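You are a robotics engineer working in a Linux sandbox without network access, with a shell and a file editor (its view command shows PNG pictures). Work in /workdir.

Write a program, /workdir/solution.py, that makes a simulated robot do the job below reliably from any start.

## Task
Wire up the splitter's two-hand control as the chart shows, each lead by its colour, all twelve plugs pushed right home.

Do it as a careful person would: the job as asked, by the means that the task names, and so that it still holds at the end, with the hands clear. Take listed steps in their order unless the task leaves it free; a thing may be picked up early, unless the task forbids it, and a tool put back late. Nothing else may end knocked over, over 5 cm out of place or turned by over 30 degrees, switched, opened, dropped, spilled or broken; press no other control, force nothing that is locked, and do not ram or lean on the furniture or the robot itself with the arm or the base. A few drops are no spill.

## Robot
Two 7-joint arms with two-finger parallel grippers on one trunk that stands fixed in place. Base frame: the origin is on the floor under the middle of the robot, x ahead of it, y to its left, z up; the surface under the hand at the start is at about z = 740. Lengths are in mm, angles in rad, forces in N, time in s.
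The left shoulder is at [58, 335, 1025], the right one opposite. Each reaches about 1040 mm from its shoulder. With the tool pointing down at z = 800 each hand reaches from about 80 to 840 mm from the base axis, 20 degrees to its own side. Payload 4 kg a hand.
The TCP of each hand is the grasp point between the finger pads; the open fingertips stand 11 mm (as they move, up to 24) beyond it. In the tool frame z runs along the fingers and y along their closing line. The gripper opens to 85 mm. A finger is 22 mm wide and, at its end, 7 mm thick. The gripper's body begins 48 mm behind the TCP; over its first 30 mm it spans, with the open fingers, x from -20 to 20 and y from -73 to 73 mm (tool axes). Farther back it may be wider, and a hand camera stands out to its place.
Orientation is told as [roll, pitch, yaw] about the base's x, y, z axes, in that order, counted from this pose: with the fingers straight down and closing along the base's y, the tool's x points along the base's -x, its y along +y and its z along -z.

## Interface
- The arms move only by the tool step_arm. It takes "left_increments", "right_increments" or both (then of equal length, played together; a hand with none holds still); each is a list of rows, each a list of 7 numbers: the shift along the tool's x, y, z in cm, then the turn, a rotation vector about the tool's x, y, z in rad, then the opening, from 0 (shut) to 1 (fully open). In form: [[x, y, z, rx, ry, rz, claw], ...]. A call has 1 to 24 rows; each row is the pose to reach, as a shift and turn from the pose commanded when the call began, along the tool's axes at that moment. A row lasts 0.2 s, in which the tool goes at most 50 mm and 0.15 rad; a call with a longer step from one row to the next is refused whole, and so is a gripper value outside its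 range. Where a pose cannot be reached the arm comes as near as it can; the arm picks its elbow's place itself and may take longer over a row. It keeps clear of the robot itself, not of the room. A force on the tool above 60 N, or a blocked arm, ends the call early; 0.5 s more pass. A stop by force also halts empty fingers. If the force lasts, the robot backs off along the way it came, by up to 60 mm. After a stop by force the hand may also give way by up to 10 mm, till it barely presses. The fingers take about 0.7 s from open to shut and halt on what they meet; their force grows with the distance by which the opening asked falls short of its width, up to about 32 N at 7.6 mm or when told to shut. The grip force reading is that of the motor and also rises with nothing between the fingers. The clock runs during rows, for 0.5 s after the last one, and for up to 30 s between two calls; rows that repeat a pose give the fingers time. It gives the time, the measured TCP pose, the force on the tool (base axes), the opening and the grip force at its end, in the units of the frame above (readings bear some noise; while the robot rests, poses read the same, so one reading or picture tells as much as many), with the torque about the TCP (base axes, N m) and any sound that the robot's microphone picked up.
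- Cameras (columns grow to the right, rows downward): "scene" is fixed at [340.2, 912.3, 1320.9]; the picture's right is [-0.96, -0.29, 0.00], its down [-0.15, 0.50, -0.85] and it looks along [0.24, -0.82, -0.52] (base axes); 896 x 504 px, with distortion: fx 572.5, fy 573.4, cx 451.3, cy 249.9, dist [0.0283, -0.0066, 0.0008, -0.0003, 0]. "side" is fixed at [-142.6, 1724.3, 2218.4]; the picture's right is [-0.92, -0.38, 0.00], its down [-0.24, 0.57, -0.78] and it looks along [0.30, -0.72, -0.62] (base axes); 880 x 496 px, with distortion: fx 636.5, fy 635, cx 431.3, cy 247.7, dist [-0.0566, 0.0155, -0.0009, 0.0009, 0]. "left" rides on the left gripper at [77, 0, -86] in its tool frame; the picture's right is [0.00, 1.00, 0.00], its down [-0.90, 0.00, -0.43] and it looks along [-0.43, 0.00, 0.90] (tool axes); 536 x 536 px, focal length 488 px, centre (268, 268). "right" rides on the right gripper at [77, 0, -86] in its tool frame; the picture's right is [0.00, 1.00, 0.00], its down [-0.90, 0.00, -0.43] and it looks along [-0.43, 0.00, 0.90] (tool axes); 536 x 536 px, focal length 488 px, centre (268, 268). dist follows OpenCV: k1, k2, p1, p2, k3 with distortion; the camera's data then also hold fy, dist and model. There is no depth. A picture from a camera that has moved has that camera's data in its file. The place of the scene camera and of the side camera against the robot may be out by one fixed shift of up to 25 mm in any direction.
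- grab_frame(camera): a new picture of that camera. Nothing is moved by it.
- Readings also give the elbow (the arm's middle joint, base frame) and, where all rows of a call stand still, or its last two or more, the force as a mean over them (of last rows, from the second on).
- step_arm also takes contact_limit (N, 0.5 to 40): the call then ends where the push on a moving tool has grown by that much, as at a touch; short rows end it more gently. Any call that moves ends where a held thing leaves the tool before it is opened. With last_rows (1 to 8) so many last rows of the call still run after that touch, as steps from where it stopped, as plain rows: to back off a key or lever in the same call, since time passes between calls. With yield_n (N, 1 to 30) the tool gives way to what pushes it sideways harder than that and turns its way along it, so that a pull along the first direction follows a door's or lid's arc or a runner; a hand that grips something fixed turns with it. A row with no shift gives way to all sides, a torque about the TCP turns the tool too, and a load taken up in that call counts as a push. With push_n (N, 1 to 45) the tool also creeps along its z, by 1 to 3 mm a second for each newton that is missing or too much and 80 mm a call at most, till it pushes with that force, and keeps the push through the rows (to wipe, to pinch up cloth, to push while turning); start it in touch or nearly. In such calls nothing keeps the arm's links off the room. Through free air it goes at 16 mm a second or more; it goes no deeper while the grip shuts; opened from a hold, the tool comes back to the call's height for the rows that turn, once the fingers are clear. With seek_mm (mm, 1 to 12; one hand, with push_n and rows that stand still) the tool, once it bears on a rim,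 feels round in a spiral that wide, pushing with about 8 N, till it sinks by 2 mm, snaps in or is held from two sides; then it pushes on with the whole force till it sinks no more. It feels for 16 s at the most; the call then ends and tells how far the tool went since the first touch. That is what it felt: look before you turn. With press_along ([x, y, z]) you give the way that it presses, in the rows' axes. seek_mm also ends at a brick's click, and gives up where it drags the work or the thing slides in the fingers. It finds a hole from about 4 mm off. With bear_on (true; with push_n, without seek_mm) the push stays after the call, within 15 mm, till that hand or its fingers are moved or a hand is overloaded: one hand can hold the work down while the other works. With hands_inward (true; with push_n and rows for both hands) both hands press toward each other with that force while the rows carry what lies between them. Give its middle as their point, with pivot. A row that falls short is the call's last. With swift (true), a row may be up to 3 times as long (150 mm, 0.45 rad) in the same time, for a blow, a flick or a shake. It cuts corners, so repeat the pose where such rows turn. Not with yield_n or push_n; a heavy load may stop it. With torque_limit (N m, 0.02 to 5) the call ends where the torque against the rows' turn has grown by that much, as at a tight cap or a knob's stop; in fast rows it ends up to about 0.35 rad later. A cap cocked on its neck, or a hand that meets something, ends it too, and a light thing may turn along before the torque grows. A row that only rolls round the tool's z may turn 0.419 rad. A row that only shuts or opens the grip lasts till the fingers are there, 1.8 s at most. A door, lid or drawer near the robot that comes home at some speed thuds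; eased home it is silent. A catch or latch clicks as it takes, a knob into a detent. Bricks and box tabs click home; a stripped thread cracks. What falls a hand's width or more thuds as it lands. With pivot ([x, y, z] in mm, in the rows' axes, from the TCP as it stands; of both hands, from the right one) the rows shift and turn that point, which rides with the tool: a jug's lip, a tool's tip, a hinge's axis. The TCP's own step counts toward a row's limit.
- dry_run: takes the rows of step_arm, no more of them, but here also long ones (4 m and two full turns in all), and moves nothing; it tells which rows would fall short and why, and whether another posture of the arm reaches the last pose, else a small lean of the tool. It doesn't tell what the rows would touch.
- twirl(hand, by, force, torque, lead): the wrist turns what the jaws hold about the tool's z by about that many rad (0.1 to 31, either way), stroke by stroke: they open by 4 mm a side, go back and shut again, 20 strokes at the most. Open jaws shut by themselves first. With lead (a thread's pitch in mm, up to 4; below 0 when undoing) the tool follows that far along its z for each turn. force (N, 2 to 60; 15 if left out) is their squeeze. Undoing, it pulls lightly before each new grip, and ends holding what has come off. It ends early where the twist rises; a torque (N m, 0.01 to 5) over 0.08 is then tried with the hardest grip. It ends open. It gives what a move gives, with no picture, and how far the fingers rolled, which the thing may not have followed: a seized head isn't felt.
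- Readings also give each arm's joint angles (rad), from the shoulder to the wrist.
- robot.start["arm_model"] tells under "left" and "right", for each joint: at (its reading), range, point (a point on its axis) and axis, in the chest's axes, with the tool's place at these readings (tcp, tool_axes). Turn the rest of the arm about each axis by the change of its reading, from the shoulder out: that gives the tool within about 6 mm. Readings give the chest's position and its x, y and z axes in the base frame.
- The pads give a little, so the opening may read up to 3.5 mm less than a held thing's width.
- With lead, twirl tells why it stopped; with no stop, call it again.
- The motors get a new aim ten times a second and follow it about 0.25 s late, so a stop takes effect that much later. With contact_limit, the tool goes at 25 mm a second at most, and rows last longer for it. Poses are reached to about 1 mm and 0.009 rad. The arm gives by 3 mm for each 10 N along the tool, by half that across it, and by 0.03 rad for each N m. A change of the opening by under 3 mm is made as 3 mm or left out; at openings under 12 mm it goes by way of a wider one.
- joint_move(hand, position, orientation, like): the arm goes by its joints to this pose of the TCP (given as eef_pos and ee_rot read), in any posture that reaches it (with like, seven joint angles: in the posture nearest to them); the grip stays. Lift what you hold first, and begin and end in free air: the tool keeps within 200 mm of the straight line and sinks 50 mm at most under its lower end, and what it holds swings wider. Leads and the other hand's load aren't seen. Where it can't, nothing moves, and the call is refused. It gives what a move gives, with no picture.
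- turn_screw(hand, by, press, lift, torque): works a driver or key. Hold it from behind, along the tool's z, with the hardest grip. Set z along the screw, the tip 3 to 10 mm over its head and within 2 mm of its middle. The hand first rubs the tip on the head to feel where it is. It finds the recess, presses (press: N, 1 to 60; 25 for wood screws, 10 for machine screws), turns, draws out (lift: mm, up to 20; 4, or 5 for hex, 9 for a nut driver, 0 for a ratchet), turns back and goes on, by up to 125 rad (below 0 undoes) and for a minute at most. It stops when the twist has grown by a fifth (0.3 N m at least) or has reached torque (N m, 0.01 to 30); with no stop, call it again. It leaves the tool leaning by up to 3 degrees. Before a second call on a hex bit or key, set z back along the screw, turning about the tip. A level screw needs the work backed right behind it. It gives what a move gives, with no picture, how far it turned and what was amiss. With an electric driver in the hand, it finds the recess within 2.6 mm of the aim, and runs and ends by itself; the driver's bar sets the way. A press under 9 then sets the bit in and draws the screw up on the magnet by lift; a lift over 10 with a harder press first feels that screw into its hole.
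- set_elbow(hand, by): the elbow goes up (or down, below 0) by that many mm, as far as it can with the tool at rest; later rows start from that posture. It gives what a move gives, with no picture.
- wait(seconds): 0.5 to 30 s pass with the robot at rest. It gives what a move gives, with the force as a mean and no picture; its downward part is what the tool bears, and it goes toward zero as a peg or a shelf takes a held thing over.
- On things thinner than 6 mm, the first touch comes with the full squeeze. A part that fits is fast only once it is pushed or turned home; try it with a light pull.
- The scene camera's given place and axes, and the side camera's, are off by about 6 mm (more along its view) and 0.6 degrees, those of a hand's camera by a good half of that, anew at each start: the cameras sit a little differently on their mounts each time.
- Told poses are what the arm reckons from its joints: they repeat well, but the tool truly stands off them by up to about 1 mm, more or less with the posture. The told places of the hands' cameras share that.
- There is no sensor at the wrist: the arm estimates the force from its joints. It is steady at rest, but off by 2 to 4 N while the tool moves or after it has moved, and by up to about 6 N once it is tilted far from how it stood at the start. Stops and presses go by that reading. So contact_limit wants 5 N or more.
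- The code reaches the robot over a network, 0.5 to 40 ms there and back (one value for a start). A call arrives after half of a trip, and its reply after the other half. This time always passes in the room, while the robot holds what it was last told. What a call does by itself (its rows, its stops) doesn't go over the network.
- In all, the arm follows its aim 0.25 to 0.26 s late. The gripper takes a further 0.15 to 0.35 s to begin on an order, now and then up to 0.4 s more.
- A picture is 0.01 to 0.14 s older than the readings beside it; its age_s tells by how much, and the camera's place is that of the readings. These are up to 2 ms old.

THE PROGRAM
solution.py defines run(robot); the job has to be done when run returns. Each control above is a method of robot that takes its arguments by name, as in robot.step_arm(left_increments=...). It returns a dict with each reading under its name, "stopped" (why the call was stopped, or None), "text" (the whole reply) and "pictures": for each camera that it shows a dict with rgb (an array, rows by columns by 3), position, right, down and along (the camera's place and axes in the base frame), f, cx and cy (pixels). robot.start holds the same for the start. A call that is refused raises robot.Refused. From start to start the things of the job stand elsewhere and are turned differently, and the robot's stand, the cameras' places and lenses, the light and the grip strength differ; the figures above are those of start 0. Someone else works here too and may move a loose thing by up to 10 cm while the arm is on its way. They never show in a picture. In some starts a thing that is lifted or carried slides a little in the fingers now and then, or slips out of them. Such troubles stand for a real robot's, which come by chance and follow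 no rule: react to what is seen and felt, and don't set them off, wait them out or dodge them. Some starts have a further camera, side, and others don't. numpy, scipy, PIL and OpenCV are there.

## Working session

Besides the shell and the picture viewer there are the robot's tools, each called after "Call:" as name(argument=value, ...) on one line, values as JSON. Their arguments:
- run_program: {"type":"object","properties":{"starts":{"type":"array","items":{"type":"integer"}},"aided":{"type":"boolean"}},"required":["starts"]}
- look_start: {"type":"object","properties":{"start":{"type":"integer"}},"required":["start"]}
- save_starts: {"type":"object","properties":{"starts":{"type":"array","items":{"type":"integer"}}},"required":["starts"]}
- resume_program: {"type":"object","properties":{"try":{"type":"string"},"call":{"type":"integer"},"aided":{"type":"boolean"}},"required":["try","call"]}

Start 0 reads:
time: 0.0
left_eef_pos: [486.3, 243.4, 1076.7]
left_ee_rot: [0.0, 0.0, -0.002]
left_wrist_force: [0.0, 0.0, 0.0]
left_torque: [0.0, 0.0, 0.0]
left_opening: 85.1
left_finger_force: 0.0
left_joint angles: [-0.342, 0.405, -0.826, 1.384, 0.295, 1.478, 2.672]
left_elbow: [210.0, 391.0, 1413.0]
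right_eef_pos: [432.0, -156.8, 1077.5]
right_ee_rot: [0.0, 0.001, 0.0]
right_wrist_force: [0.0, 0.0, 0.0]
right_torque: [0.0, 0.0, 0.0]
right_opening: 85.1
right_finger_force: 0.1
right_joint angles: [-0.086, 0.316, -0.723, 1.463, 0.208, 1.442, 2.503]
right_elbow: [185.0, -348.0, 1426.0]
chest position: [-0.1, -0.1, 1024.7]
chest axes: [[1.0, -0.0002, 0.0], [0.0002, 1.0, 0.0], [0.0, 0.0, 1.0]]
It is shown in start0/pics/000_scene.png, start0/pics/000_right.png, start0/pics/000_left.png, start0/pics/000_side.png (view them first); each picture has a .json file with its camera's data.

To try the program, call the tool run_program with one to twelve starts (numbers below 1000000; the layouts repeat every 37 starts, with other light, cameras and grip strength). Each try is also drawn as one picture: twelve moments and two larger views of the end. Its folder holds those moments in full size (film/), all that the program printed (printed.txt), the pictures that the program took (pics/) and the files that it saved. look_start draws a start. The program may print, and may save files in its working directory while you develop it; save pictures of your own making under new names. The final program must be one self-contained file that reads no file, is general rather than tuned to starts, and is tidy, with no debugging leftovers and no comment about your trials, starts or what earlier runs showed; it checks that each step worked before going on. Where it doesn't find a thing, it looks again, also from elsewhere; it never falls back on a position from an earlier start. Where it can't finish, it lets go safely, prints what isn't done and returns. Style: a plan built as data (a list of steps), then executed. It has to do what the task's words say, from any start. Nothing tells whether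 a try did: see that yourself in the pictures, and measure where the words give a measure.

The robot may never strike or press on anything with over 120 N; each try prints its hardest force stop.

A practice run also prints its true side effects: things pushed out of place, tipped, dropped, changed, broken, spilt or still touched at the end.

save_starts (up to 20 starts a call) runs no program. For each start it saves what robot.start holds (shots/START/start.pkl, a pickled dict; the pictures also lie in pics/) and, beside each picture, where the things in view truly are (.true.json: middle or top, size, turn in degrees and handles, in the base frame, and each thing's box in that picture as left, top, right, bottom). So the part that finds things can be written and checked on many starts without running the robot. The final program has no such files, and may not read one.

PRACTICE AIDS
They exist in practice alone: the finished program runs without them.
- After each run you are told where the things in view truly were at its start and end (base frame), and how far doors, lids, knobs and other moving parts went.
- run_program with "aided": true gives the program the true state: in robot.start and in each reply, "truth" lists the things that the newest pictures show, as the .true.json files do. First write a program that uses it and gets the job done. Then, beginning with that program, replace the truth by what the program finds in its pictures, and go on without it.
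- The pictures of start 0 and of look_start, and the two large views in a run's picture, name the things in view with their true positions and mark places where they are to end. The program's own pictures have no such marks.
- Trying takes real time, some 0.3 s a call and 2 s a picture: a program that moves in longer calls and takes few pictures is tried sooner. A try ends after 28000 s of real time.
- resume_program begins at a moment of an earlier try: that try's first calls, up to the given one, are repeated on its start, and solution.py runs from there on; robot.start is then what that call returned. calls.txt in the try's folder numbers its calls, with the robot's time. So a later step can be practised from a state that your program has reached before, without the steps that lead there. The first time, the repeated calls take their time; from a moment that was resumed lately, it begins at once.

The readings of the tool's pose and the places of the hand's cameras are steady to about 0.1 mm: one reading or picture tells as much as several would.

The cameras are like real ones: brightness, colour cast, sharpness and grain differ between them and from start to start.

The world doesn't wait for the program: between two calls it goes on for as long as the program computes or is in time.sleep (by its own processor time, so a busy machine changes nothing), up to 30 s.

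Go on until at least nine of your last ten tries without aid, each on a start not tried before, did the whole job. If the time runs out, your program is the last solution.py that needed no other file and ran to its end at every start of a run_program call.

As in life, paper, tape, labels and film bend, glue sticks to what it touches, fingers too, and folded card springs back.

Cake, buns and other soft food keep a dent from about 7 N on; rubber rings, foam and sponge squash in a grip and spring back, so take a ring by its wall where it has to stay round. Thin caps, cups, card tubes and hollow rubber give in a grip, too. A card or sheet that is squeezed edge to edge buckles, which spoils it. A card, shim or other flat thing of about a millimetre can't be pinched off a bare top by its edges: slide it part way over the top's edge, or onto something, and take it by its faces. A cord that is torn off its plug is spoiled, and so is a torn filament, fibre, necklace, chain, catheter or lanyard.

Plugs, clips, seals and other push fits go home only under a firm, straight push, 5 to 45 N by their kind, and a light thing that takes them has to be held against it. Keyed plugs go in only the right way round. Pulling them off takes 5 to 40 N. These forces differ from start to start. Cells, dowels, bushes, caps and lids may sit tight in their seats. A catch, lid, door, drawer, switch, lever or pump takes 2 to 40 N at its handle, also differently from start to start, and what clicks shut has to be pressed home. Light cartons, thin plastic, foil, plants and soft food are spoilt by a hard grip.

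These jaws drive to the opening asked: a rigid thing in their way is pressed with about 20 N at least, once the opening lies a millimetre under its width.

```bash
cd /workdir; ls -laR . | head -50; for f in start0/pics/*.json; do echo $f; cat $f; echo; done; nproc; free -g; python3 -c "import cv2, numpy, scipy; print(cv2.__version__, numpy.__version__, scipy.__version__)"
```

```text
.:
total 16
drwxr-xr-x  4 agent agent 4096 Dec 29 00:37 .
drwxr-xr-x 22 root  root  4096 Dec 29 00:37 ..
drwxr-xr-x  2 agent agent 4096 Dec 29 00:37 pics
drwxr-xr-x  3 agent agent 4096 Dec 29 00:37 start0

./pics:
total 8
drwxr-xr-x 2 agent agent 4096 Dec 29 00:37 .
drwxr-xr-x 4 agent agent 4096 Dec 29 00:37 ..

./start0:
total 12
drwxr-xr-x 3 agent agent 4096 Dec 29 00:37 .
drwxr-xr-x 4 agent agent 4096 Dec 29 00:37 ..
drwxr-xr-x 2 agent agent 4096 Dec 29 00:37 pics

./start0/pics:
total 2024
drwxr-xr-x 2 agent agent   4096 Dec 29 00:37 .
drwxr-xr-x 3 agent agent   4096 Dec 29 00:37 ..
-rw-r--r-- 1 agent agent    195 Jan  1  1970 000_left.json
-rw-r--r-- 1 agent agent 453908 Jan  1  1970 000_left.png
-rw-r--r-- 1 agent agent    188 Jan  1  1970 000_right.json
-rw-r--r-- 1 agent agent 367230 Jan  1  1970 000_right.png
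-rw-r--r-- 1 agent agent    274 Jan  1  1970 000_scene.json
-rw-r--r-- 1 agent agent 591311 Jan  1  1970 000_scene.png
-rw-r--r-- 1 agent agent    277 Jan  1  1970 000_side.json
-rw-r--r-- 1 agent agent 628302 Jan  1  1970 000_side.png
start0/pics/000_left.json
{"position": [410.2, 244.2, 1163.3], "right": [0.0007, 1.0, -0.0005], "down": [0.9022, -0.0004, 0.4314], "along": [0.4314, -0.0008, -0.9022], "f": 487.6, "cx": 268.0, "cy": 268.0, "age_s": 0.033}
start0/pics/000_right.json
{"position": [355.4, -157.0, 1162.9], "right": [-0.0, 1.0, 0.0], "down": [0.9024, 0.0001, 0.4308], "along": [0.4308, 0.0001, -0.9024], "f": 487.6, "cx": 268.0, "cy": 268.0, "age_s": 0.049}
start0/pics/000_scene.json
{"position": [340.2, 912.3, 1320.9], "right": [-0.9578, -0.2875, 0.0], "down": [-0.1504, 0.501, -0.8523], "along": [0.245, -0.8163, -0.5231], "f": 572.5, "cx": 451.3, "cy": 249.9, "fy": 573.4, "dist": [0.0283, -0.0066, 0.0008, -0.0003, 0], "model": "radial", "age_s": 0.022}
start0/pics/000_side.json
{"position": [-142.6, 1724.3, 2218.4], "right": [-0.9244, -0.3814, 0.0], "down": [-0.2367, 0.5737, -0.7841], "along": [0.299, -0.7249, -0.6206], "f": 636.5, "cx": 431.3, "cy": 247.7, "fy": 635.0, "dist": [-0.0566, 0.0155, -0.0009, 0.0009, 0], "model": "radial", "age_s": 0.016}
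2
               total        used        free      shared  buff/cache   available
Mem:               3           0           3           0           0           3
Swap:              0           0           0
4.12.0 2.3.5 1.16.1
```

View /workdir/start0/pics/000_scene.png

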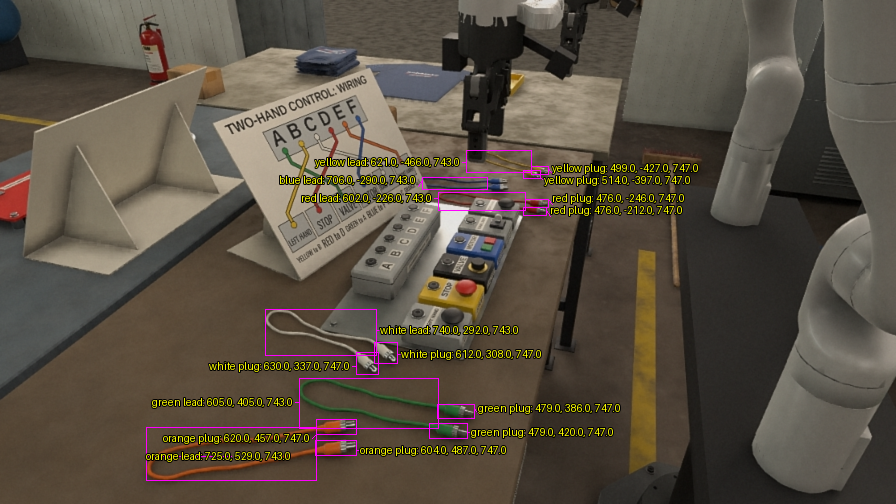

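View /workdir/start0/pics/000_right.png

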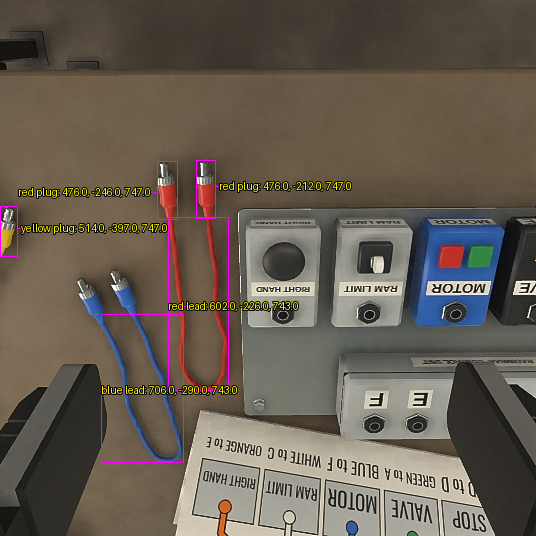

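View /workdir/start0/pics/000_left.png

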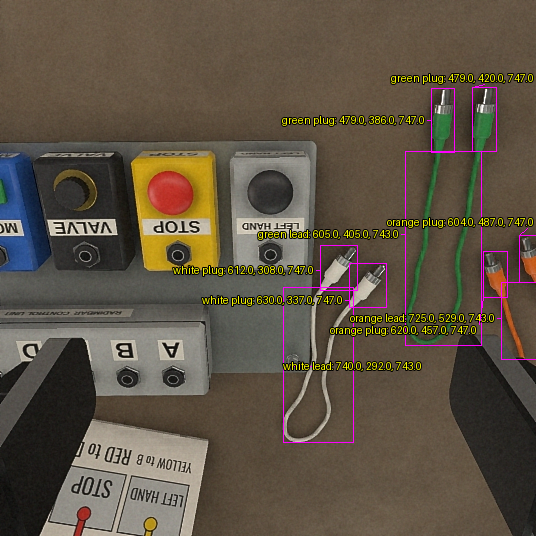

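View /workdir/start0/pics/000_side.png

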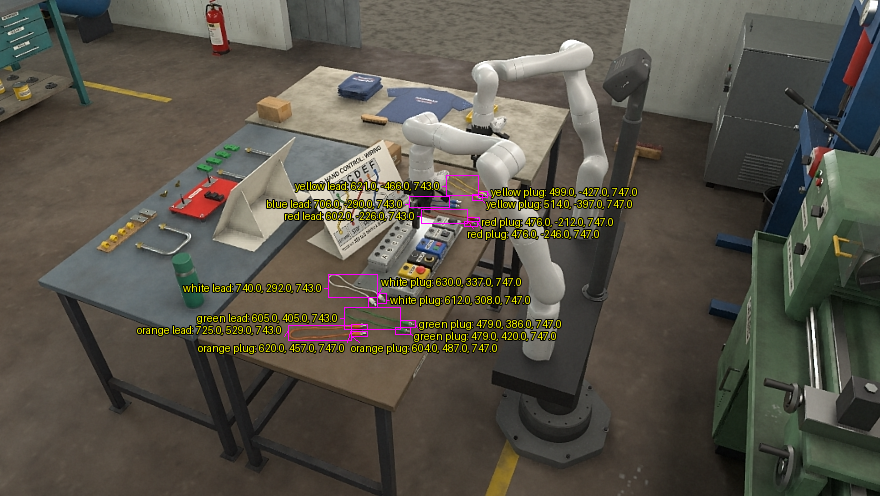

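Call:
save_starts(starts=[0,1,2,3,4,5,6,7,8,9,10,11,12,13,14,15,16,17,18,19])

```text
shots/0: start.pkl, pics/000_scene.true.json, pics/000_right.true.json, pics/000_left.true.json, pics/000_side.true.json
shots/1: start.pkl, pics/000_scene.true.json, pics/000_right.true.json, pics/000_left.true.json, pics/000_side.true.json
shots/2: start.pkl, pics/000_scene.true.json, pics/000_right.true.json, pics/000_left.true.json, pics/000_side.true.json
shots/3: start.pkl, pics/000_scene.true.json, pics/000_right.true.json, pics/000_left.true.json, pics/000_side.true.json
shots/4: start.pkl, pics/000_scene.true.json, pics/000_right.true.json, pics/000_left.true.json, pics/000_side.true.json
shots/5: start.pkl, pics/000_scene.true.json, pics/000_right.true.json, pics/000_left.true.json, pics/000_side.true.json
shots/6: start.pkl, pics/000_scene.true.json, pics/000_right.true.json, pics/000_left.true.json, pics/000_side.true.json
shots/7: start.pkl, pics/000_scene.true.json, pics/000_right.true.json, pics/000_left.true.json, pics/000_side.true.json
shots/8: start.pkl, pics/000_scene.true.json, pics/000_right.true.json, pics/000_left.true.json, pics/000_side.true.json
shots/9: start.pkl, pics/000_scene.true.json, pics/000_right.true.json, pics/000_left.true.json, pics/000_side.true.json
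shots/10: start.pkl, pics/000_scene.true.json, pics/000_right.true.json, pics/000_left.true.json, pics/000_side.true.json
shots/11: start.pkl, pics/000_scene.true.json, pics/000_right.true.json, pics/000_left.true.json, pics/000_side.true.json
shots/12: start.pkl, pics/000_scene.true.json, pics/000_right.true.json, pics/000_left.true.json, pics/000_side.true.json
shots/13: start.pkl, pics/000_scene.true.json, pics/000_right.true.json, pics/000_left.true.json, pics/000_side.true.json
shots/14: start.pkl, pics/000_scene.true.json, pics/000_right.true.json, pics/000_left.true.json, pics/000_side.true.json
shots/15: start.pkl, pics/000_scene.true.json, pics/000_right.true.json, pics/000_left.true.json, pics/000_side.true.json
shots/16: start.pkl, pics/000_scene.true.json, pics/000_right.true.json, pics/000_left.true.json, pics/000_side.true.json
shots/17: start.pkl, pics/000_scene.true.json, pics/000_right.true.json, pics/000_left.true.json, pics/000_side.true.json
shots/18: start.pkl, pics/000_scene.true.json, pics/000_right.true.json, pics/000_left.true.json, pics/000_side.true.json
shots/19: start.pkl, pics/000_scene.true.json, pics/000_right.true.json, pics/000_left.true.json, pics/000_side.true.json
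```

Call:
save_starts(starts=[20,21,22,23,24,25,26,27,28,29,30,31,32,33,34,35,36,37,38,39])

```text
shots/20: start.pkl, pics/000_scene.true.json, pics/000_right.true.json, pics/000_left.true.json, pics/000_side.true.json
shots/21: start.pkl, pics/000_scene.true.json, pics/000_right.true.json, pics/000_left.true.json, pics/000_side.true.json
shots/22: start.pkl, pics/000_scene.true.json, pics/000_right.true.json, pics/000_left.true.json, pics/000_side.true.json
shots/23: start.pkl, pics/000_scene.true.json, pics/000_right.true.json, pics/000_left.true.json, pics/000_side.true.json
shots/24: start.pkl, pics/000_scene.true.json, pics/000_right.true.json, pics/000_left.true.json, pics/000_side.true.json
shots/25: start.pkl, pics/000_scene.true.json, pics/000_right.true.json, pics/000_left.true.json, pics/000_side.true.json
shots/26: start.pkl, pics/000_scene.true.json, pics/000_right.true.json, pics/000_left.true.json, pics/000_side.true.json
shots/27: start.pkl, pics/000_scene.true.json, pics/000_right.true.json, pics/000_left.true.json, pics/000_side.true.json
shots/28: start.pkl, pics/000_scene.true.json, pics/000_right.true.json, pics/000_left.true.json, pics/000_side.true.json
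shots/29: start.pkl, pics/000_scene.true.json, pics/000_right.true.json, pics/000_left.true.json, pics/000_side.true.json
shots/30: start.pkl, pics/000_scene.true.json, pics/000_right.true.json, pics/000_left.true.json, pics/000_side.true.json
shots/31: start.pkl, pics/000_scene.true.json, pics/000_right.true.json, pics/000_left.true.json, pics/000_side.true.json
shots/32: start.pkl, pics/000_scene.true.json, pics/000_right.true.json, pics/000_left.true.json, pics/000_side.true.json
shots/33: start.pkl, pics/000_scene.true.json, pics/000_right.true.json, pics/000_left.true.json, pics/000_side.true.json
shots/34: start.pkl, pics/000_scene.true.json, pics/000_right.true.json, pics/000_left.true.json, pics/000_side.true.json
shots/35: start.pkl, pics/000_scene.true.json, pics/000_right.true.json, pics/000_left.true.json, pics/000_side.true.json
shots/36: start.pkl, pics/000_scene.true.json, pics/000_right.true.json, pics/000_left.true.json, pics/000_side.true.json
shots/37: start.pkl, pics/000_scene.true.json, pics/000_right.true.json, pics/000_left.true.json, pics/000_side.true.json
shots/38: start.pkl, pics/000_scene.true.json, pics/000_right.true.json, pics/000_left.true.json, pics/000_side.true.json
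shots/39: start.pkl, pics/000_scene.true.json, pics/000_right.true.json, pics/000_left.true.json, pics/000_side.true.json
```

```bash
cd /workdir; ls shots/0 shots/0/pics; cat shots/0/pics/000_scene.true.json; echo; python3 -c "
import pickle
d=pickle.load(open('shots/0/start.pkl','rb'))
for k,v in d.items():
    if k=='pictures':
        for c,p in v.items(): print(c,{a:(b if a!='rgb' else b.shape) for a,b in p.items()})
    else: print(k,':',v)
"
```

```text
shots/0:
pics
start.pkl

shots/0/pics:
000_left.json
000_left.png
000_left.true.json
000_right.json
000_right.png
000_right.true.json
000_scene.json
000_scene.png
000_scene.true.json
000_side.json
000_side.png
000_side.true.json
{"time_s": 0.0, "things": [{"name": "green lead", "centre": [605.0, 405.0, 743.0], "corners": [[695.0, 393.0, 742.0], [693.0, 417.0, 742.0], [502.0, 420.0, 747.0], [502.0, 386.0, 747.0]], "top_z": 747.0, "box": [299, 378, 438, 428]}, {"name": "green plug", "centre": [479.0, 420.0, 747.0], "size": [15.0, 15.0, 50.0], "yaw": -89.0, "tilt": 90, "foot_top_z": [740.0, 755.0], "box": [429, 423, 467, 438]}, {"name": "green plug", "centre": [479.0, 386.0, 747.0], "size": [15.0, 15.0, 50.0], "yaw": -89.0, "tilt": 90, "foot_top_z": [740.0, 755.0], "box": [437, 404, 474, 418]}, {"name": "yellow lead", "centre": [621.0, -466.0, 743.0], "corners": [[708.0, -493.0, 742.0], [535.0, -407.0, 747.0], [520.0, -437.0, 747.0], [695.0, -516.0, 742.0]], "top_z": 747.0, "box": [466, 150, 531, 172]}, {"name": "yellow plug", "centre": [514.0, -397.0, 747.0], "size": [15.0, 15.0, 50.0], "yaw": -116.0, "tilt": 90, "foot_top_z": [740.0, 755.0], "box": [523, 170, 540, 178]}, {"name": "yellow plug", "centre": [499.0, -427.0, 747.0], "size": [15.0, 15.0, 50.0], "yaw": -116.0, "tilt": 90, "foot_top_z": [740.0, 755.0], "box":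 [531, 166, 548, 174]}, {"name": "white lead", "centre": [740.0, 292.0, 743.0], "corners": [[825.0, 291.0, 742.0], [650.0, 325.0, 747.0], [631.0, 296.0, 747.0], [825.0, 263.0, 742.0]], "top_z": 747.0, "box": [265, 309, 376, 355]}, {"name": "white plug", "centre": [630.0, 337.0, 747.0], "size": [15.0, 15.0, 50.0], "yaw": -123.0, "tilt": 90, "foot_top_z": [740.0, 755.0], "box": [356, 352, 378, 374]}, {"name": "white plug", "centre": [612.0, 308.0, 747.0], "size": [15.0, 15.0, 50.0], "yaw": -123.0, "tilt": 90, "foot_top_z": [740.0, 755.0], "box": [374, 342, 397, 363]}, {"name": "red lead", "centre": [602.0, -226.0, 743.0], "corners": [[692.0, -238.0, 742.0], [691.0, -213.0, 742.0], [499.0, -211.0, 747.0], [499.0, -245.0, 747.0]], "top_z": 747.0, "box": [438, 192, 525, 210]}, {"name": "red plug", "centre": [476.0, -212.0, 747.0], "size": [15.0, 15.0, 50.0], "yaw": -89.0, "tilt": 90, "foot_top_z": [740.0, 755.0], "box": [523, 207, 546, 215]}, {"name": "red plug", "centre": [476.0, -246.0, 747.0], "size": [15.0, 15.0, 50.0], "yaw": -89.0, "tilt": 90, "foot_top_z": [740.0, 755.0], "box": [525, 199, 548, 207]}, {"name": "orange lead", "centre": [725.0, 529.0, 743.0], "corners": [[810.0, 557.0, 742.0], [800.0, 581.0, 742.0], [625.0, 498.0, 747.0], [640.0, 467.0, 747.0]], "top_z": 747.0, "box": [146, 427, 316, 480]}, {"name": "orange plug", "centre": [604.0, 487.0, 747.0], "size": [15.0, 15.0, 50.0], "yaw": -64.0, "tilt": 90, "foot_top_z": [740.0, 755.0], "box": [315, 440, 356, 455]}, {"name": "orange plug", "centre": [620.0, 457.0, 747.0], "size": [15.0, 15.0, 50.0], "yaw": -64.0, "tilt": 90, "foot_top_z": [740.0, 755.0], "box": [316, 419, 356, 434]}, {"name": "blue lead", "centre": [706.0, -290.0, 743.0], "corners": [[797.0, -290.0, 742.0], [798.0, -264.0, 742.0], [599.0, -291.0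, 747.0], [608.0, -324.0, 747.0]], "top_z": 747.0, "box": [422, 177, 487, 189]}]}
stopped : None
text : time: 0.0
left_eef_pos: [486.3, 243.4, 1076.7]
left_ee_rot: [0.0, 0.0, -0.002]
left_wrist_force: [0.0, 0.0, 0.0]
left_torque: [0.0, 0.0, 0.0]
left_opening: 85.1
left_finger_force: 0.0
left_joint angles: [-0.342, 0.405, -0.826, 1.384, 0.295, 1.478, 2.672]
left_elbow: [210.0, 391.0, 1413.0]
right_eef_pos: [432.0, -156.8, 1077.5]
right_ee_rot: [0.0, 0.001, 0.0]
right_wrist_force: [0.0, 0.0, 0.0]
right_torque: [0.0, 0.0, 0.0]
right_opening: 85.1
right_finger_force: 0.1
right_joint angles: [-0.086, 0.316, -0.723, 1.463, 0.208, 1.442, 2.503]
right_elbow: [185.0, -348.0, 1426.0]
chest position: [-0.1, -0.1, 1024.7]
chest axes: [[1.0, -0.0002, 0.0], [0.0002, 1.0, 0.0], [0.0, 0.0, 1.0]]
time : 0.0
left_eef_pos : [486.3, 243.4, 1076.7]
left_ee_rot : [0.0, 0.0, -0.002]
left_wrist_force : [0.0, 0.0, 0.0]
left_torque : [0.0, 0.0, 0.0]
left_opening : 85.1
left_finger_force : 0.0
left_joint angles : [-0.342, 0.405, -0.826, 1.384, 0.295, 1.478, 2.672]
left_elbow : [210.0, 391.0, 1413.0]
right_eef_pos : [432.0, -156.8, 1077.5]
right_ee_rot : [0.0, 0.001, 0.0]
right_wrist_force : [0.0, 0.0, 0.0]
right_torque : [0.0, 0.0, 0.0]
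right_opening : 85.1
right_finger_force : 0.1
right_joint angles : [-0.086, 0.316, -0.723, 1.463, 0.208, 1.442, 2.503]
right_elbow : [185.0, -348.0, 1426.0]
chest position : [-0.1, -0.1, 1024.7]
chest axes : [[1.0, -0.0002, 0.0], [0.0002, 1.0, 0.0], [0.0, 0.0, 1.0]]
scene {'position': array([ 340.2,  912.3, 1320.9]), 'right': array([-0.9578, -0.2875,  0.    ]), 'down': array([-0.1504,  0.501 , -0.8523]), 'along': array([ 0.245 , -0.8163, -0.5231]), 'f': 572.5, 'cx': 451.3, 'cy': 249.9, 'fy': 573.4, 'dist': array([ 0.0283, -0.0066,  0.0008, -0.0003,  0.    ]), 'model': 'radial', 'age_s': 0.022, 'rgb': (504, 896, 3)}
right {'position': array([ 355.4, -157. , 1162.9]), 'right': array([-0.,  1.,  0.]), 'down': array([9.024e-01, 1.000e-04, 4.308e-01]), 'along': array([ 4.308e-01,  1.000e-04, -9.024e-01]), 'f': 487.6, 'cx': 268.0, 'cy': 268.0, 'age_s': 0.049, 'rgb': (536, 536, 3)}
left {'position': array([ 410.2,  244.2, 1163.3]), 'right': array([ 7.e-04,  1.e+00, -5.e-04]), 'down': array([ 9.022e-01, -4.000e-04,  4.314e-01]), 'along': array([ 4.314e-01, -8.000e-04, -9.022e-01]), 'f': 487.6, 'cx': 268.0, 'cy': 268.0, 'age_s': 0.033, 'rgb': (536, 536, 3)}
side {'position': array([-142.6, 1724.3, 2218.4]), 'right': array([-0.9244, -0.3814,  0.    ]), 'down': array([-0.2367,  0.5737, -0.7841]), 'along': array([ 0.299 , -0.7249, -0.6206]), 'f': 636.5, 'cx': 431.3, 'cy': 247.7, 'fy': 635.0, 'dist': array([-0.0566,  0.0155, -0.0009,  0.0009,  0.    ]), 'model': 'radial', 'age_s': 0.016, 'rgb': (496, 880, 3)}
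arm_model : {'left': {'at': [-0.34174, 0.40527, -0.82572, 1.3844, 0.29514, 1.4776, 2.67245], 'range': [[-3.05433, 3.05433], [-2.19911, 2.19911], [-3.05433, 3.05433], [0.03491, 2.53073], [-3.05433, 3.05433], [-2.04204, 2.04204], [-3.05433, 3.05433]], 'point': [[60.0, 330.0, -128.4], [58.2, 335.1, 0.0], [134.2, 368.9, 193.3], [209.7, 391.1, 388.5], [392.2, 291.7, 371.1], [486.1, 243.7, 361.4], [486.2, 243.5, 193.9]], 'axis': [[0.0, 0.0, -1.0], [-0.3351, 0.9422, 0.0], [0.3714, 0.1321, 0.919], [0.4092, 0.8652, -0.2897], [0.8878, -0.4508, -0.0923], [0.4528, 0.8916, -0.0001], [0.0007, -0.0004, -1.0]], 'slides': [False, False, False, False, False, False, False], 'tcp': [486.3, 243.5, 51.9], 'tool_axes': [[-1.0, 0.0007, -0.0007], [0.0007, 1.0, -0.0004], [0.0007, -0.0004, -1.0]]}, 'right': {'at': [-0.08587, 0.31556, -0.72169, 1.46224, 0.20839, 1.44182, 2.50367], 'range': [[-3.05433, 3.05433], [-2.19911, 2.19911], [-3.05433, 3.05433], [0.03491, 2.53073], [-3.05433, 3.05433], [-2.04204, 2.04204], [-3.05433, 3.05433]], 'point': [[60.0, -330.0, -128.4], [59.5, -335.4, 0.0], [124.0, -347.3, 200.0], [185.5, -347.8, 401.3], [348.0, -219.6, 375.8], [432.2, -156.8, 362.2], [432.2, -156.7, 194.7]], 'axis': [[0.0, 0.0, 1.0], [0.0857, 0.9963, 0.0], [-0.3092, 0.0266, -0.9506], [-0.5614, 0.8017, 0.205], [-0.7966, -0.5907, 0.1287], [-0.5957, 0.8032, -0.0001], [-0.0001, 0.0001, 1.0]], 'slides': [False, False, False, False, False, False, False], 'tcp': [432.2, -156.7, 52.7], 'tool_axes': [[-1.0, -0.0001, -0.0001], [-0.0001, 1.0, -0.0001], [0.0001, -0.0001, -1.0]]}}
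```

```bash
cd /workdir; mkdir -p dev view; cat > dev/mont.py <<'E'
import pickle, numpy as np, cv2, sys
def load(s): return pickle.load(open(f'/workdir/shots/{s}/start.pkl','rb'))
if __name__=='__main__':
    for g in range(0,40,4):
        rows=[]
        for s in range(g,g+4):
            d=load(s); p=d['pictures']
            sc=p['scene']['rgb']; sc=cv2.resize(sc,(int(sc.shape[1]*400/sc.shape[0]),400),interpolation=cv2.INTER_AREA)
            ims=[cv2.resize(p[k]['rgb'][::-1,::-1],(400,400),interpolation=cv2.INTER_AREA) for k in('left','right')]
            r=np.hstack([sc]+ims); r=cv2.copyMakeBorder(r,0,0,0,max(0,1560-r.shape[1]),cv2.BORDER_CONSTANT)[:,:1560].copy()
            cv2.putText(r,str(s),(5,25),0,1,(255,255,0),2)
            rows.append(r)
        cv2.imwrite(f'/workdir/view/m{g}.png',np.vstack(rows)[:,:,::-1])
E
python3 dev/mont.py; python3 -c "
import sys; sys.path.insert(0,'dev')
from mont import load
import json
for s in range(40):
    d=load(s); p=d['pictures']
    t=json.load(open(f'shots/{s}/pics/000_side.true.json'))
    pl=[x for x in t['things'] if 'plug' in x['name']]
    print(s,d['left_eef_pos'],d['right_eef_pos'],p['left']['rgb'].shape,p['left']['f'],p['scene']['position'],p['scene']['rgb'].shape,len(pl),pl[0]['size'],pl[0]['centre'][2], set(x['name'].split()[0] for x in t['things']))
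"
```

```text
0 [486.3, 243.4, 1076.7] [432.0, -156.8, 1077.5] (536, 536, 3) 487.6 [ 340.2  912.3 1320.9] (504, 896, 3) 10 [15.0, 15.0, 50.0] 747.0 {'white', 'yellow', 'green', 'red', 'orange', 'blue'}
1 [489.4, 235.8, 1010.5] [498.4, -217.4, 1050.8] (536, 536, 3) 487.6 [  154.5 -1286.1  1301.2] (504, 896, 3) 10 [15.0, 15.0, 50.0] 747.0 {'white', 'yellow', 'green', 'red', 'orange', 'blue'}
2 [504.5, 202.7, 1009.4] [491.6, -232.4, 1067.2] (536, 536, 3) 487.6 [  -7.7  727.8 1109.2] (504, 896, 3) 10 [15.0, 15.0, 50.0] 747.0 {'white', 'yellow', 'green', 'red', 'orange', 'blue'}
3 [528.3, 283.2, 1023.3] [424.4, -177.4, 1095.4] (536, 536, 3) 487.6 [  29.2  792.7 1146.3] (504, 896, 3) 10 [15.0, 15.0, 50.0] 747.0 {'white', 'yellow', 'green', 'red', 'orange', 'blue'}
4 [508.6, 192.3, 1042.1] [522.0, -151.4, 1013.6] (536, 536, 3) 487.6 [  66.3 -831.1 1103.6] (504, 896, 3) 10 [15.0, 15.0, 50.0] 747.0 {'white', 'yellow', 'green', 'red', 'orange', 'blue'}
5 [478.9, 256.7, 1081.4] [455.3, -63.5, 1109.2] (536, 536, 3) 487.6 [ 181.8  959.8 1296.3] (504, 896, 3) 10 [15.0, 15.0, 50.0] 747.0 {'white', 'yellow', 'green', 'red', 'orange', 'blue'}
6 [435.3, 325.7, 1064.2] [451.1, -89.8, 1051.1] (536, 536, 3) 487.6 [ 244.2  864.7 1284.9] (504, 896, 3) 10 [15.0, 15.0, 50.0] 747.0 {'white', 'yellow', 'green', 'red', 'orange', 'blue'}
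7 [542.7, 364.3, 1021.8] [456.6, -52.9, 1015.5] (536, 536, 3) 487.6 [ 327.   995.1 1110.7] (504, 896, 3) 10 [15.0, 15.0, 50.0] 747.0 {'white', 'yellow', 'green', 'red', 'orange', 'blue'}
8 [468.1, 276.2, 1061.8] [524.6, -141.0, 1017.0] (536, 536, 3) 487.6 [ 137.2 1203.5 1427.5] (504, 896, 3) 10 [15.0, 15.0, 50.0] 747.0 {'white', 'yellow', 'green', 'red', 'orange', 'blue'}
9 [427.0, 170.9, 1062.0] [434.1, -150.8, 1047.8] (536, 536, 3) 487.6 [  -15.7 -1237.   1188.5] (504, 896, 3) 10 [15.0, 15.0, 50.0] 747.0 {'white', 'yellow', 'green', 'red', 'orange', 'blue'}
10 [451.1, 87.5, 1092.4] [486.8, -242.9, 1012.2] (536, 536, 3) 487.6 [-194.  -849.8 1153. ] (504, 896, 3) 10 [15.0, 15.0, 50.0] 747.0 {'white', 'yellow', 'green', 'red', 'orange', 'blue'}
11 [475.0, 328.7, 1015.8] [373.8, -45.6, 1038.8] (536, 536, 3) 487.6 [  226.1 -1067.   1464.2] (504, 896, 3) 10 [15.0, 15.0, 50.0] 747.0 {'white', 'yellow', 'green', 'red', 'orange', 'blue'}
12 [455.8, 296.5, 1078.3] [507.3, -195.4, 1028.9] (536, 536, 3) 487.6 [ 254.9 -968.5 1084. ] (504, 896, 3) 10 [15.0, 15.0, 50.0] 747.0 {'white', 'yellow', 'green', 'red', 'orange', 'blue'}
13 [436.5, 143.5, 1075.3] [432.9, -153.6, 1107.2] (536, 536, 3) 487.6 [ 271.6 -901.4 1209.3] (504, 896, 3) 10 [15.0, 15.0, 50.0] 748.0 {'white', 'yellow', 'green', 'red', 'orange', 'blue'}
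14 [469.6, 273.8, 1068.1] [435.4, -150.3, 1067.8] (536, 536, 3) 487.6 [  118.2 -1182.6  1467.2] (504, 896, 3) 10 [15.0, 15.0, 50.0] 747.0 {'white', 'yellow', 'green', 'red', 'orange', 'blue'}
15 [427.0, 171.9, 1099.3] [439.1, -136.8, 1076.4] (536, 536, 3) 487.6 [ 128.4  759.6 1167.1] (504, 896, 3) 10 [15.0, 15.0, 50.0] 747.0 {'white', 'yellow', 'green', 'red', 'orange', 'blue'}
16 [498.8, 215.4, 1008.6] [405.8, -216.6, 1089.3] (536, 536, 3) 487.6 [ 142.2 -832.7 1299.5] (504, 896, 3) 10 [15.0, 15.0, 50.0] 747.0 {'white', 'yellow', 'green', 'red', 'orange', 'blue'}
17 [483.8, 247.6, 1060.8] [427.8, -168.8, 1105.6] (536, 536, 3) 487.6 [ 404.5  897.3 1128.3] (504, 896, 3) 10 [15.0, 15.0, 50.0] 747.0 {'white', 'yellow', 'green', 'red', 'orange', 'blue'}
18 [497.0, 220.6, 1051.9] [509.5, -189.9, 1020.7] (536, 536, 3) 487.6 [  173.3 -1288.7  1369.6] (504, 896, 3) 10 [15.0, 15.0, 50.0] 747.0 {'white', 'yellow', 'green', 'red', 'orange', 'blue'}
19 [504.0, 372.9, 1028.7] [535.1, -93.4, 1010.8] (536, 536, 3) 487.6 [ 369.1 1240.6 1390.5] (504, 896, 3) 10 [15.0, 15.0, 50.0] 747.0 {'white', 'yellow', 'green', 'red', 'orange', 'blue'}
20 [511.1, 185.7, 1009.3] [502.0, -210.2, 1057.1] (536, 536, 3) 487.6 [   85.7 -1235.1  1335.4] (504, 896, 3) 10 [15.0, 15.0, 50.0] 747.0 {'white', 'yellow', 'green', 'red', 'orange', 'blue'}
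21 [474.9, 265.0, 1042.8] [519.0, -160.3, 1018.3] (536, 536, 3) 487.6 [  30.5 1505.2 1605.8] (504, 896, 3) 10 [15.0, 15.0, 50.0] 747.0 {'white', 'yellow', 'green', 'red', 'orange', 'blue'}
22 [506.8, 312.7, 1056.0] [520.3, -155.6, 1035.9] (536, 536, 3) 487.6 [  22.4  871.2 1231.8] (504, 896, 3) 10 [15.0, 15.0, 50.0] 747.0 {'white', 'yellow', 'green', 'red', 'orange', 'blue'}
23 [500.2, 211.9, 1046.1] [426.3, -172.3, 1103.6] (536, 536, 3) 487.6 [  49.2  856.7 1308.3] (504, 896, 3) 10 [15.0, 15.0, 50.0] 747.0 {'white', 'yellow', 'green', 'red', 'orange', 'blue'}
24 [515.9, 267.6, 1045.2] [434.2, -151.1, 1109.4] (536, 536, 3) 487.6 [ 185.   760.1 1238.5] (504, 896, 3) 10 [15.0, 15.0, 50.0] 747.0 {'white', 'yellow', 'green', 'red', 'orange', 'blue'}
25 [404.4, 218.5, 1104.7] [430.7, -160.4, 1093.4] (536, 536, 3) 487.6 [   7.8  827.9 1289.3] (504, 896, 3) 10 [15.0, 15.0, 50.0] 747.0 {'white', 'yellow', 'green', 'red', 'orange', 'blue'}
26 [412.1, 204.4, 1098.1] [495.6, -223.6, 1043.6] (536, 536, 3) 487.6 [ 494.2 1246.5 1217.5] (504, 896, 3) 10 [15.0, 15.0, 50.0] 747.0 {'white', 'yellow', 'green', 'red', 'orange', 'blue'}
27 [498.7, 446.0, 1091.6] [452.0, -88.4, 1094.2] (536, 536, 3) 487.6 [  68.  1003.7 1153. ] (504, 896, 3) 10 [15.0, 15.0, 50.0] 747.0 {'white', 'yellow', 'green', 'red', 'orange', 'blue'}
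28 [469.5, 273.7, 1047.8] [454.3, -70.1, 1046.8] (536, 536, 3) 487.6 [ 206.8  931.7 1172.6] (504, 896, 3) 10 [15.0, 15.0, 50.0] 747.0 {'white', 'yellow', 'green', 'red', 'orange', 'blue'}
29 [513.6, 180.0, 1032.5] [514.2, -175.5, 1015.4] (536, 536, 3) 487.6 [ 163.2 -970.6 1149.8] (504, 896, 3) 10 [15.0, 15.0, 50.0] 747.0 {'white', 'yellow', 'green', 'red', 'orange', 'blue'}
30 [475.0, 265.0, 1062.3] [506.9, -196.4, 1022.4] (536, 536, 3) 487.6 [ -64.8  736.1 1081.7] (504, 896, 3) 10 [15.0, 15.0, 50.0] 747.0 {'white', 'yellow', 'green', 'red', 'orange', 'blue'}
31 [412.8, 203.4, 1090.5] [500.8, -209.9, 1004.7] (536, 536, 3) 487.6 [ 301.4  889.2 1227.6] (504, 896, 3) 10 [15.0, 15.0, 50.0] 747.0 {'white', 'yellow', 'green', 'red', 'orange', 'blue'}
32 [407.7, 212.1, 1100.3] [497.9, -218.1, 1025.7] (536, 536, 3) 487.6 [ 362.5  834.1 1211.2] (504, 896, 3) 10 [15.0, 15.0, 50.0] 747.0 {'white', 'yellow', 'green', 'red', 'orange', 'blue'}
33 [559.4, 345.3, 1001.9] [433.4, -152.9, 1082.6] (536, 536, 3) 487.6 [  71.2 -734.7 1279.3] (504, 896, 3) 10 [15.0, 15.0, 50.0] 747.0 {'white', 'yellow', 'green', 'red', 'orange', 'blue'}
34 [493.4, 225.7, 1055.8] [423.1, -179.9, 1076.3] (536, 536, 3) 487.6 [  -71.7 -1241.3  1337.9] (504, 896, 3) 10 [15.0, 15.0, 50.0] 747.0 {'white', 'yellow', 'green', 'red', 'orange', 'blue'}
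35 [491.8, 389.3, 1063.0] [532.0, -111.1, 1015.9] (536, 536, 3) 487.6 [ 163.6 -695.  1210. ] (504, 896, 3) 10 [15.0, 15.0, 50.0] 747.0 {'white', 'yellow', 'green', 'red', 'orange', 'blue'}
36 [460.7, 288.4, 1101.1] [526.7, -135.7, 1033.1] (536, 536, 3) 487.6 [ 469.6 -924.9 1208. ] (504, 896, 3) 10 [15.0, 15.0, 50.0] 747.0 {'white', 'yellow', 'green', 'red', 'orange', 'blue'}
37 [405.0, 217.5, 1110.1] [449.7, -97.4, 1082.2] (536, 536, 3) 487.6 [ 308.5  956.4 1172.8] (504, 896, 3) 10 [15.0, 15.0, 50.0] 747.0 {'white', 'yellow', 'green', 'red', 'orange', 'blue'}
38 [505.0, 200.6, 1016.6] [431.2, -159.8, 1061.4] (536, 536, 3) 487.6 [  334.5 -1006.   1067.9] (504, 896, 3) 10 [15.0, 15.0, 50.0] 747.0 {'white', 'yellow', 'green', 'red', 'orange', 'blue'}
39 [431.2, 159.9, 1105.6] [480.6, -254.8, 1008.5] (536, 536, 3) 487.6 [ 349.1  820.8 1253.9] (504, 896, 3) 10 [15.0, 15.0, 50.0] 747.0 {'white', 'yellow', 'green', 'red', 'orange', 'blue'}
```

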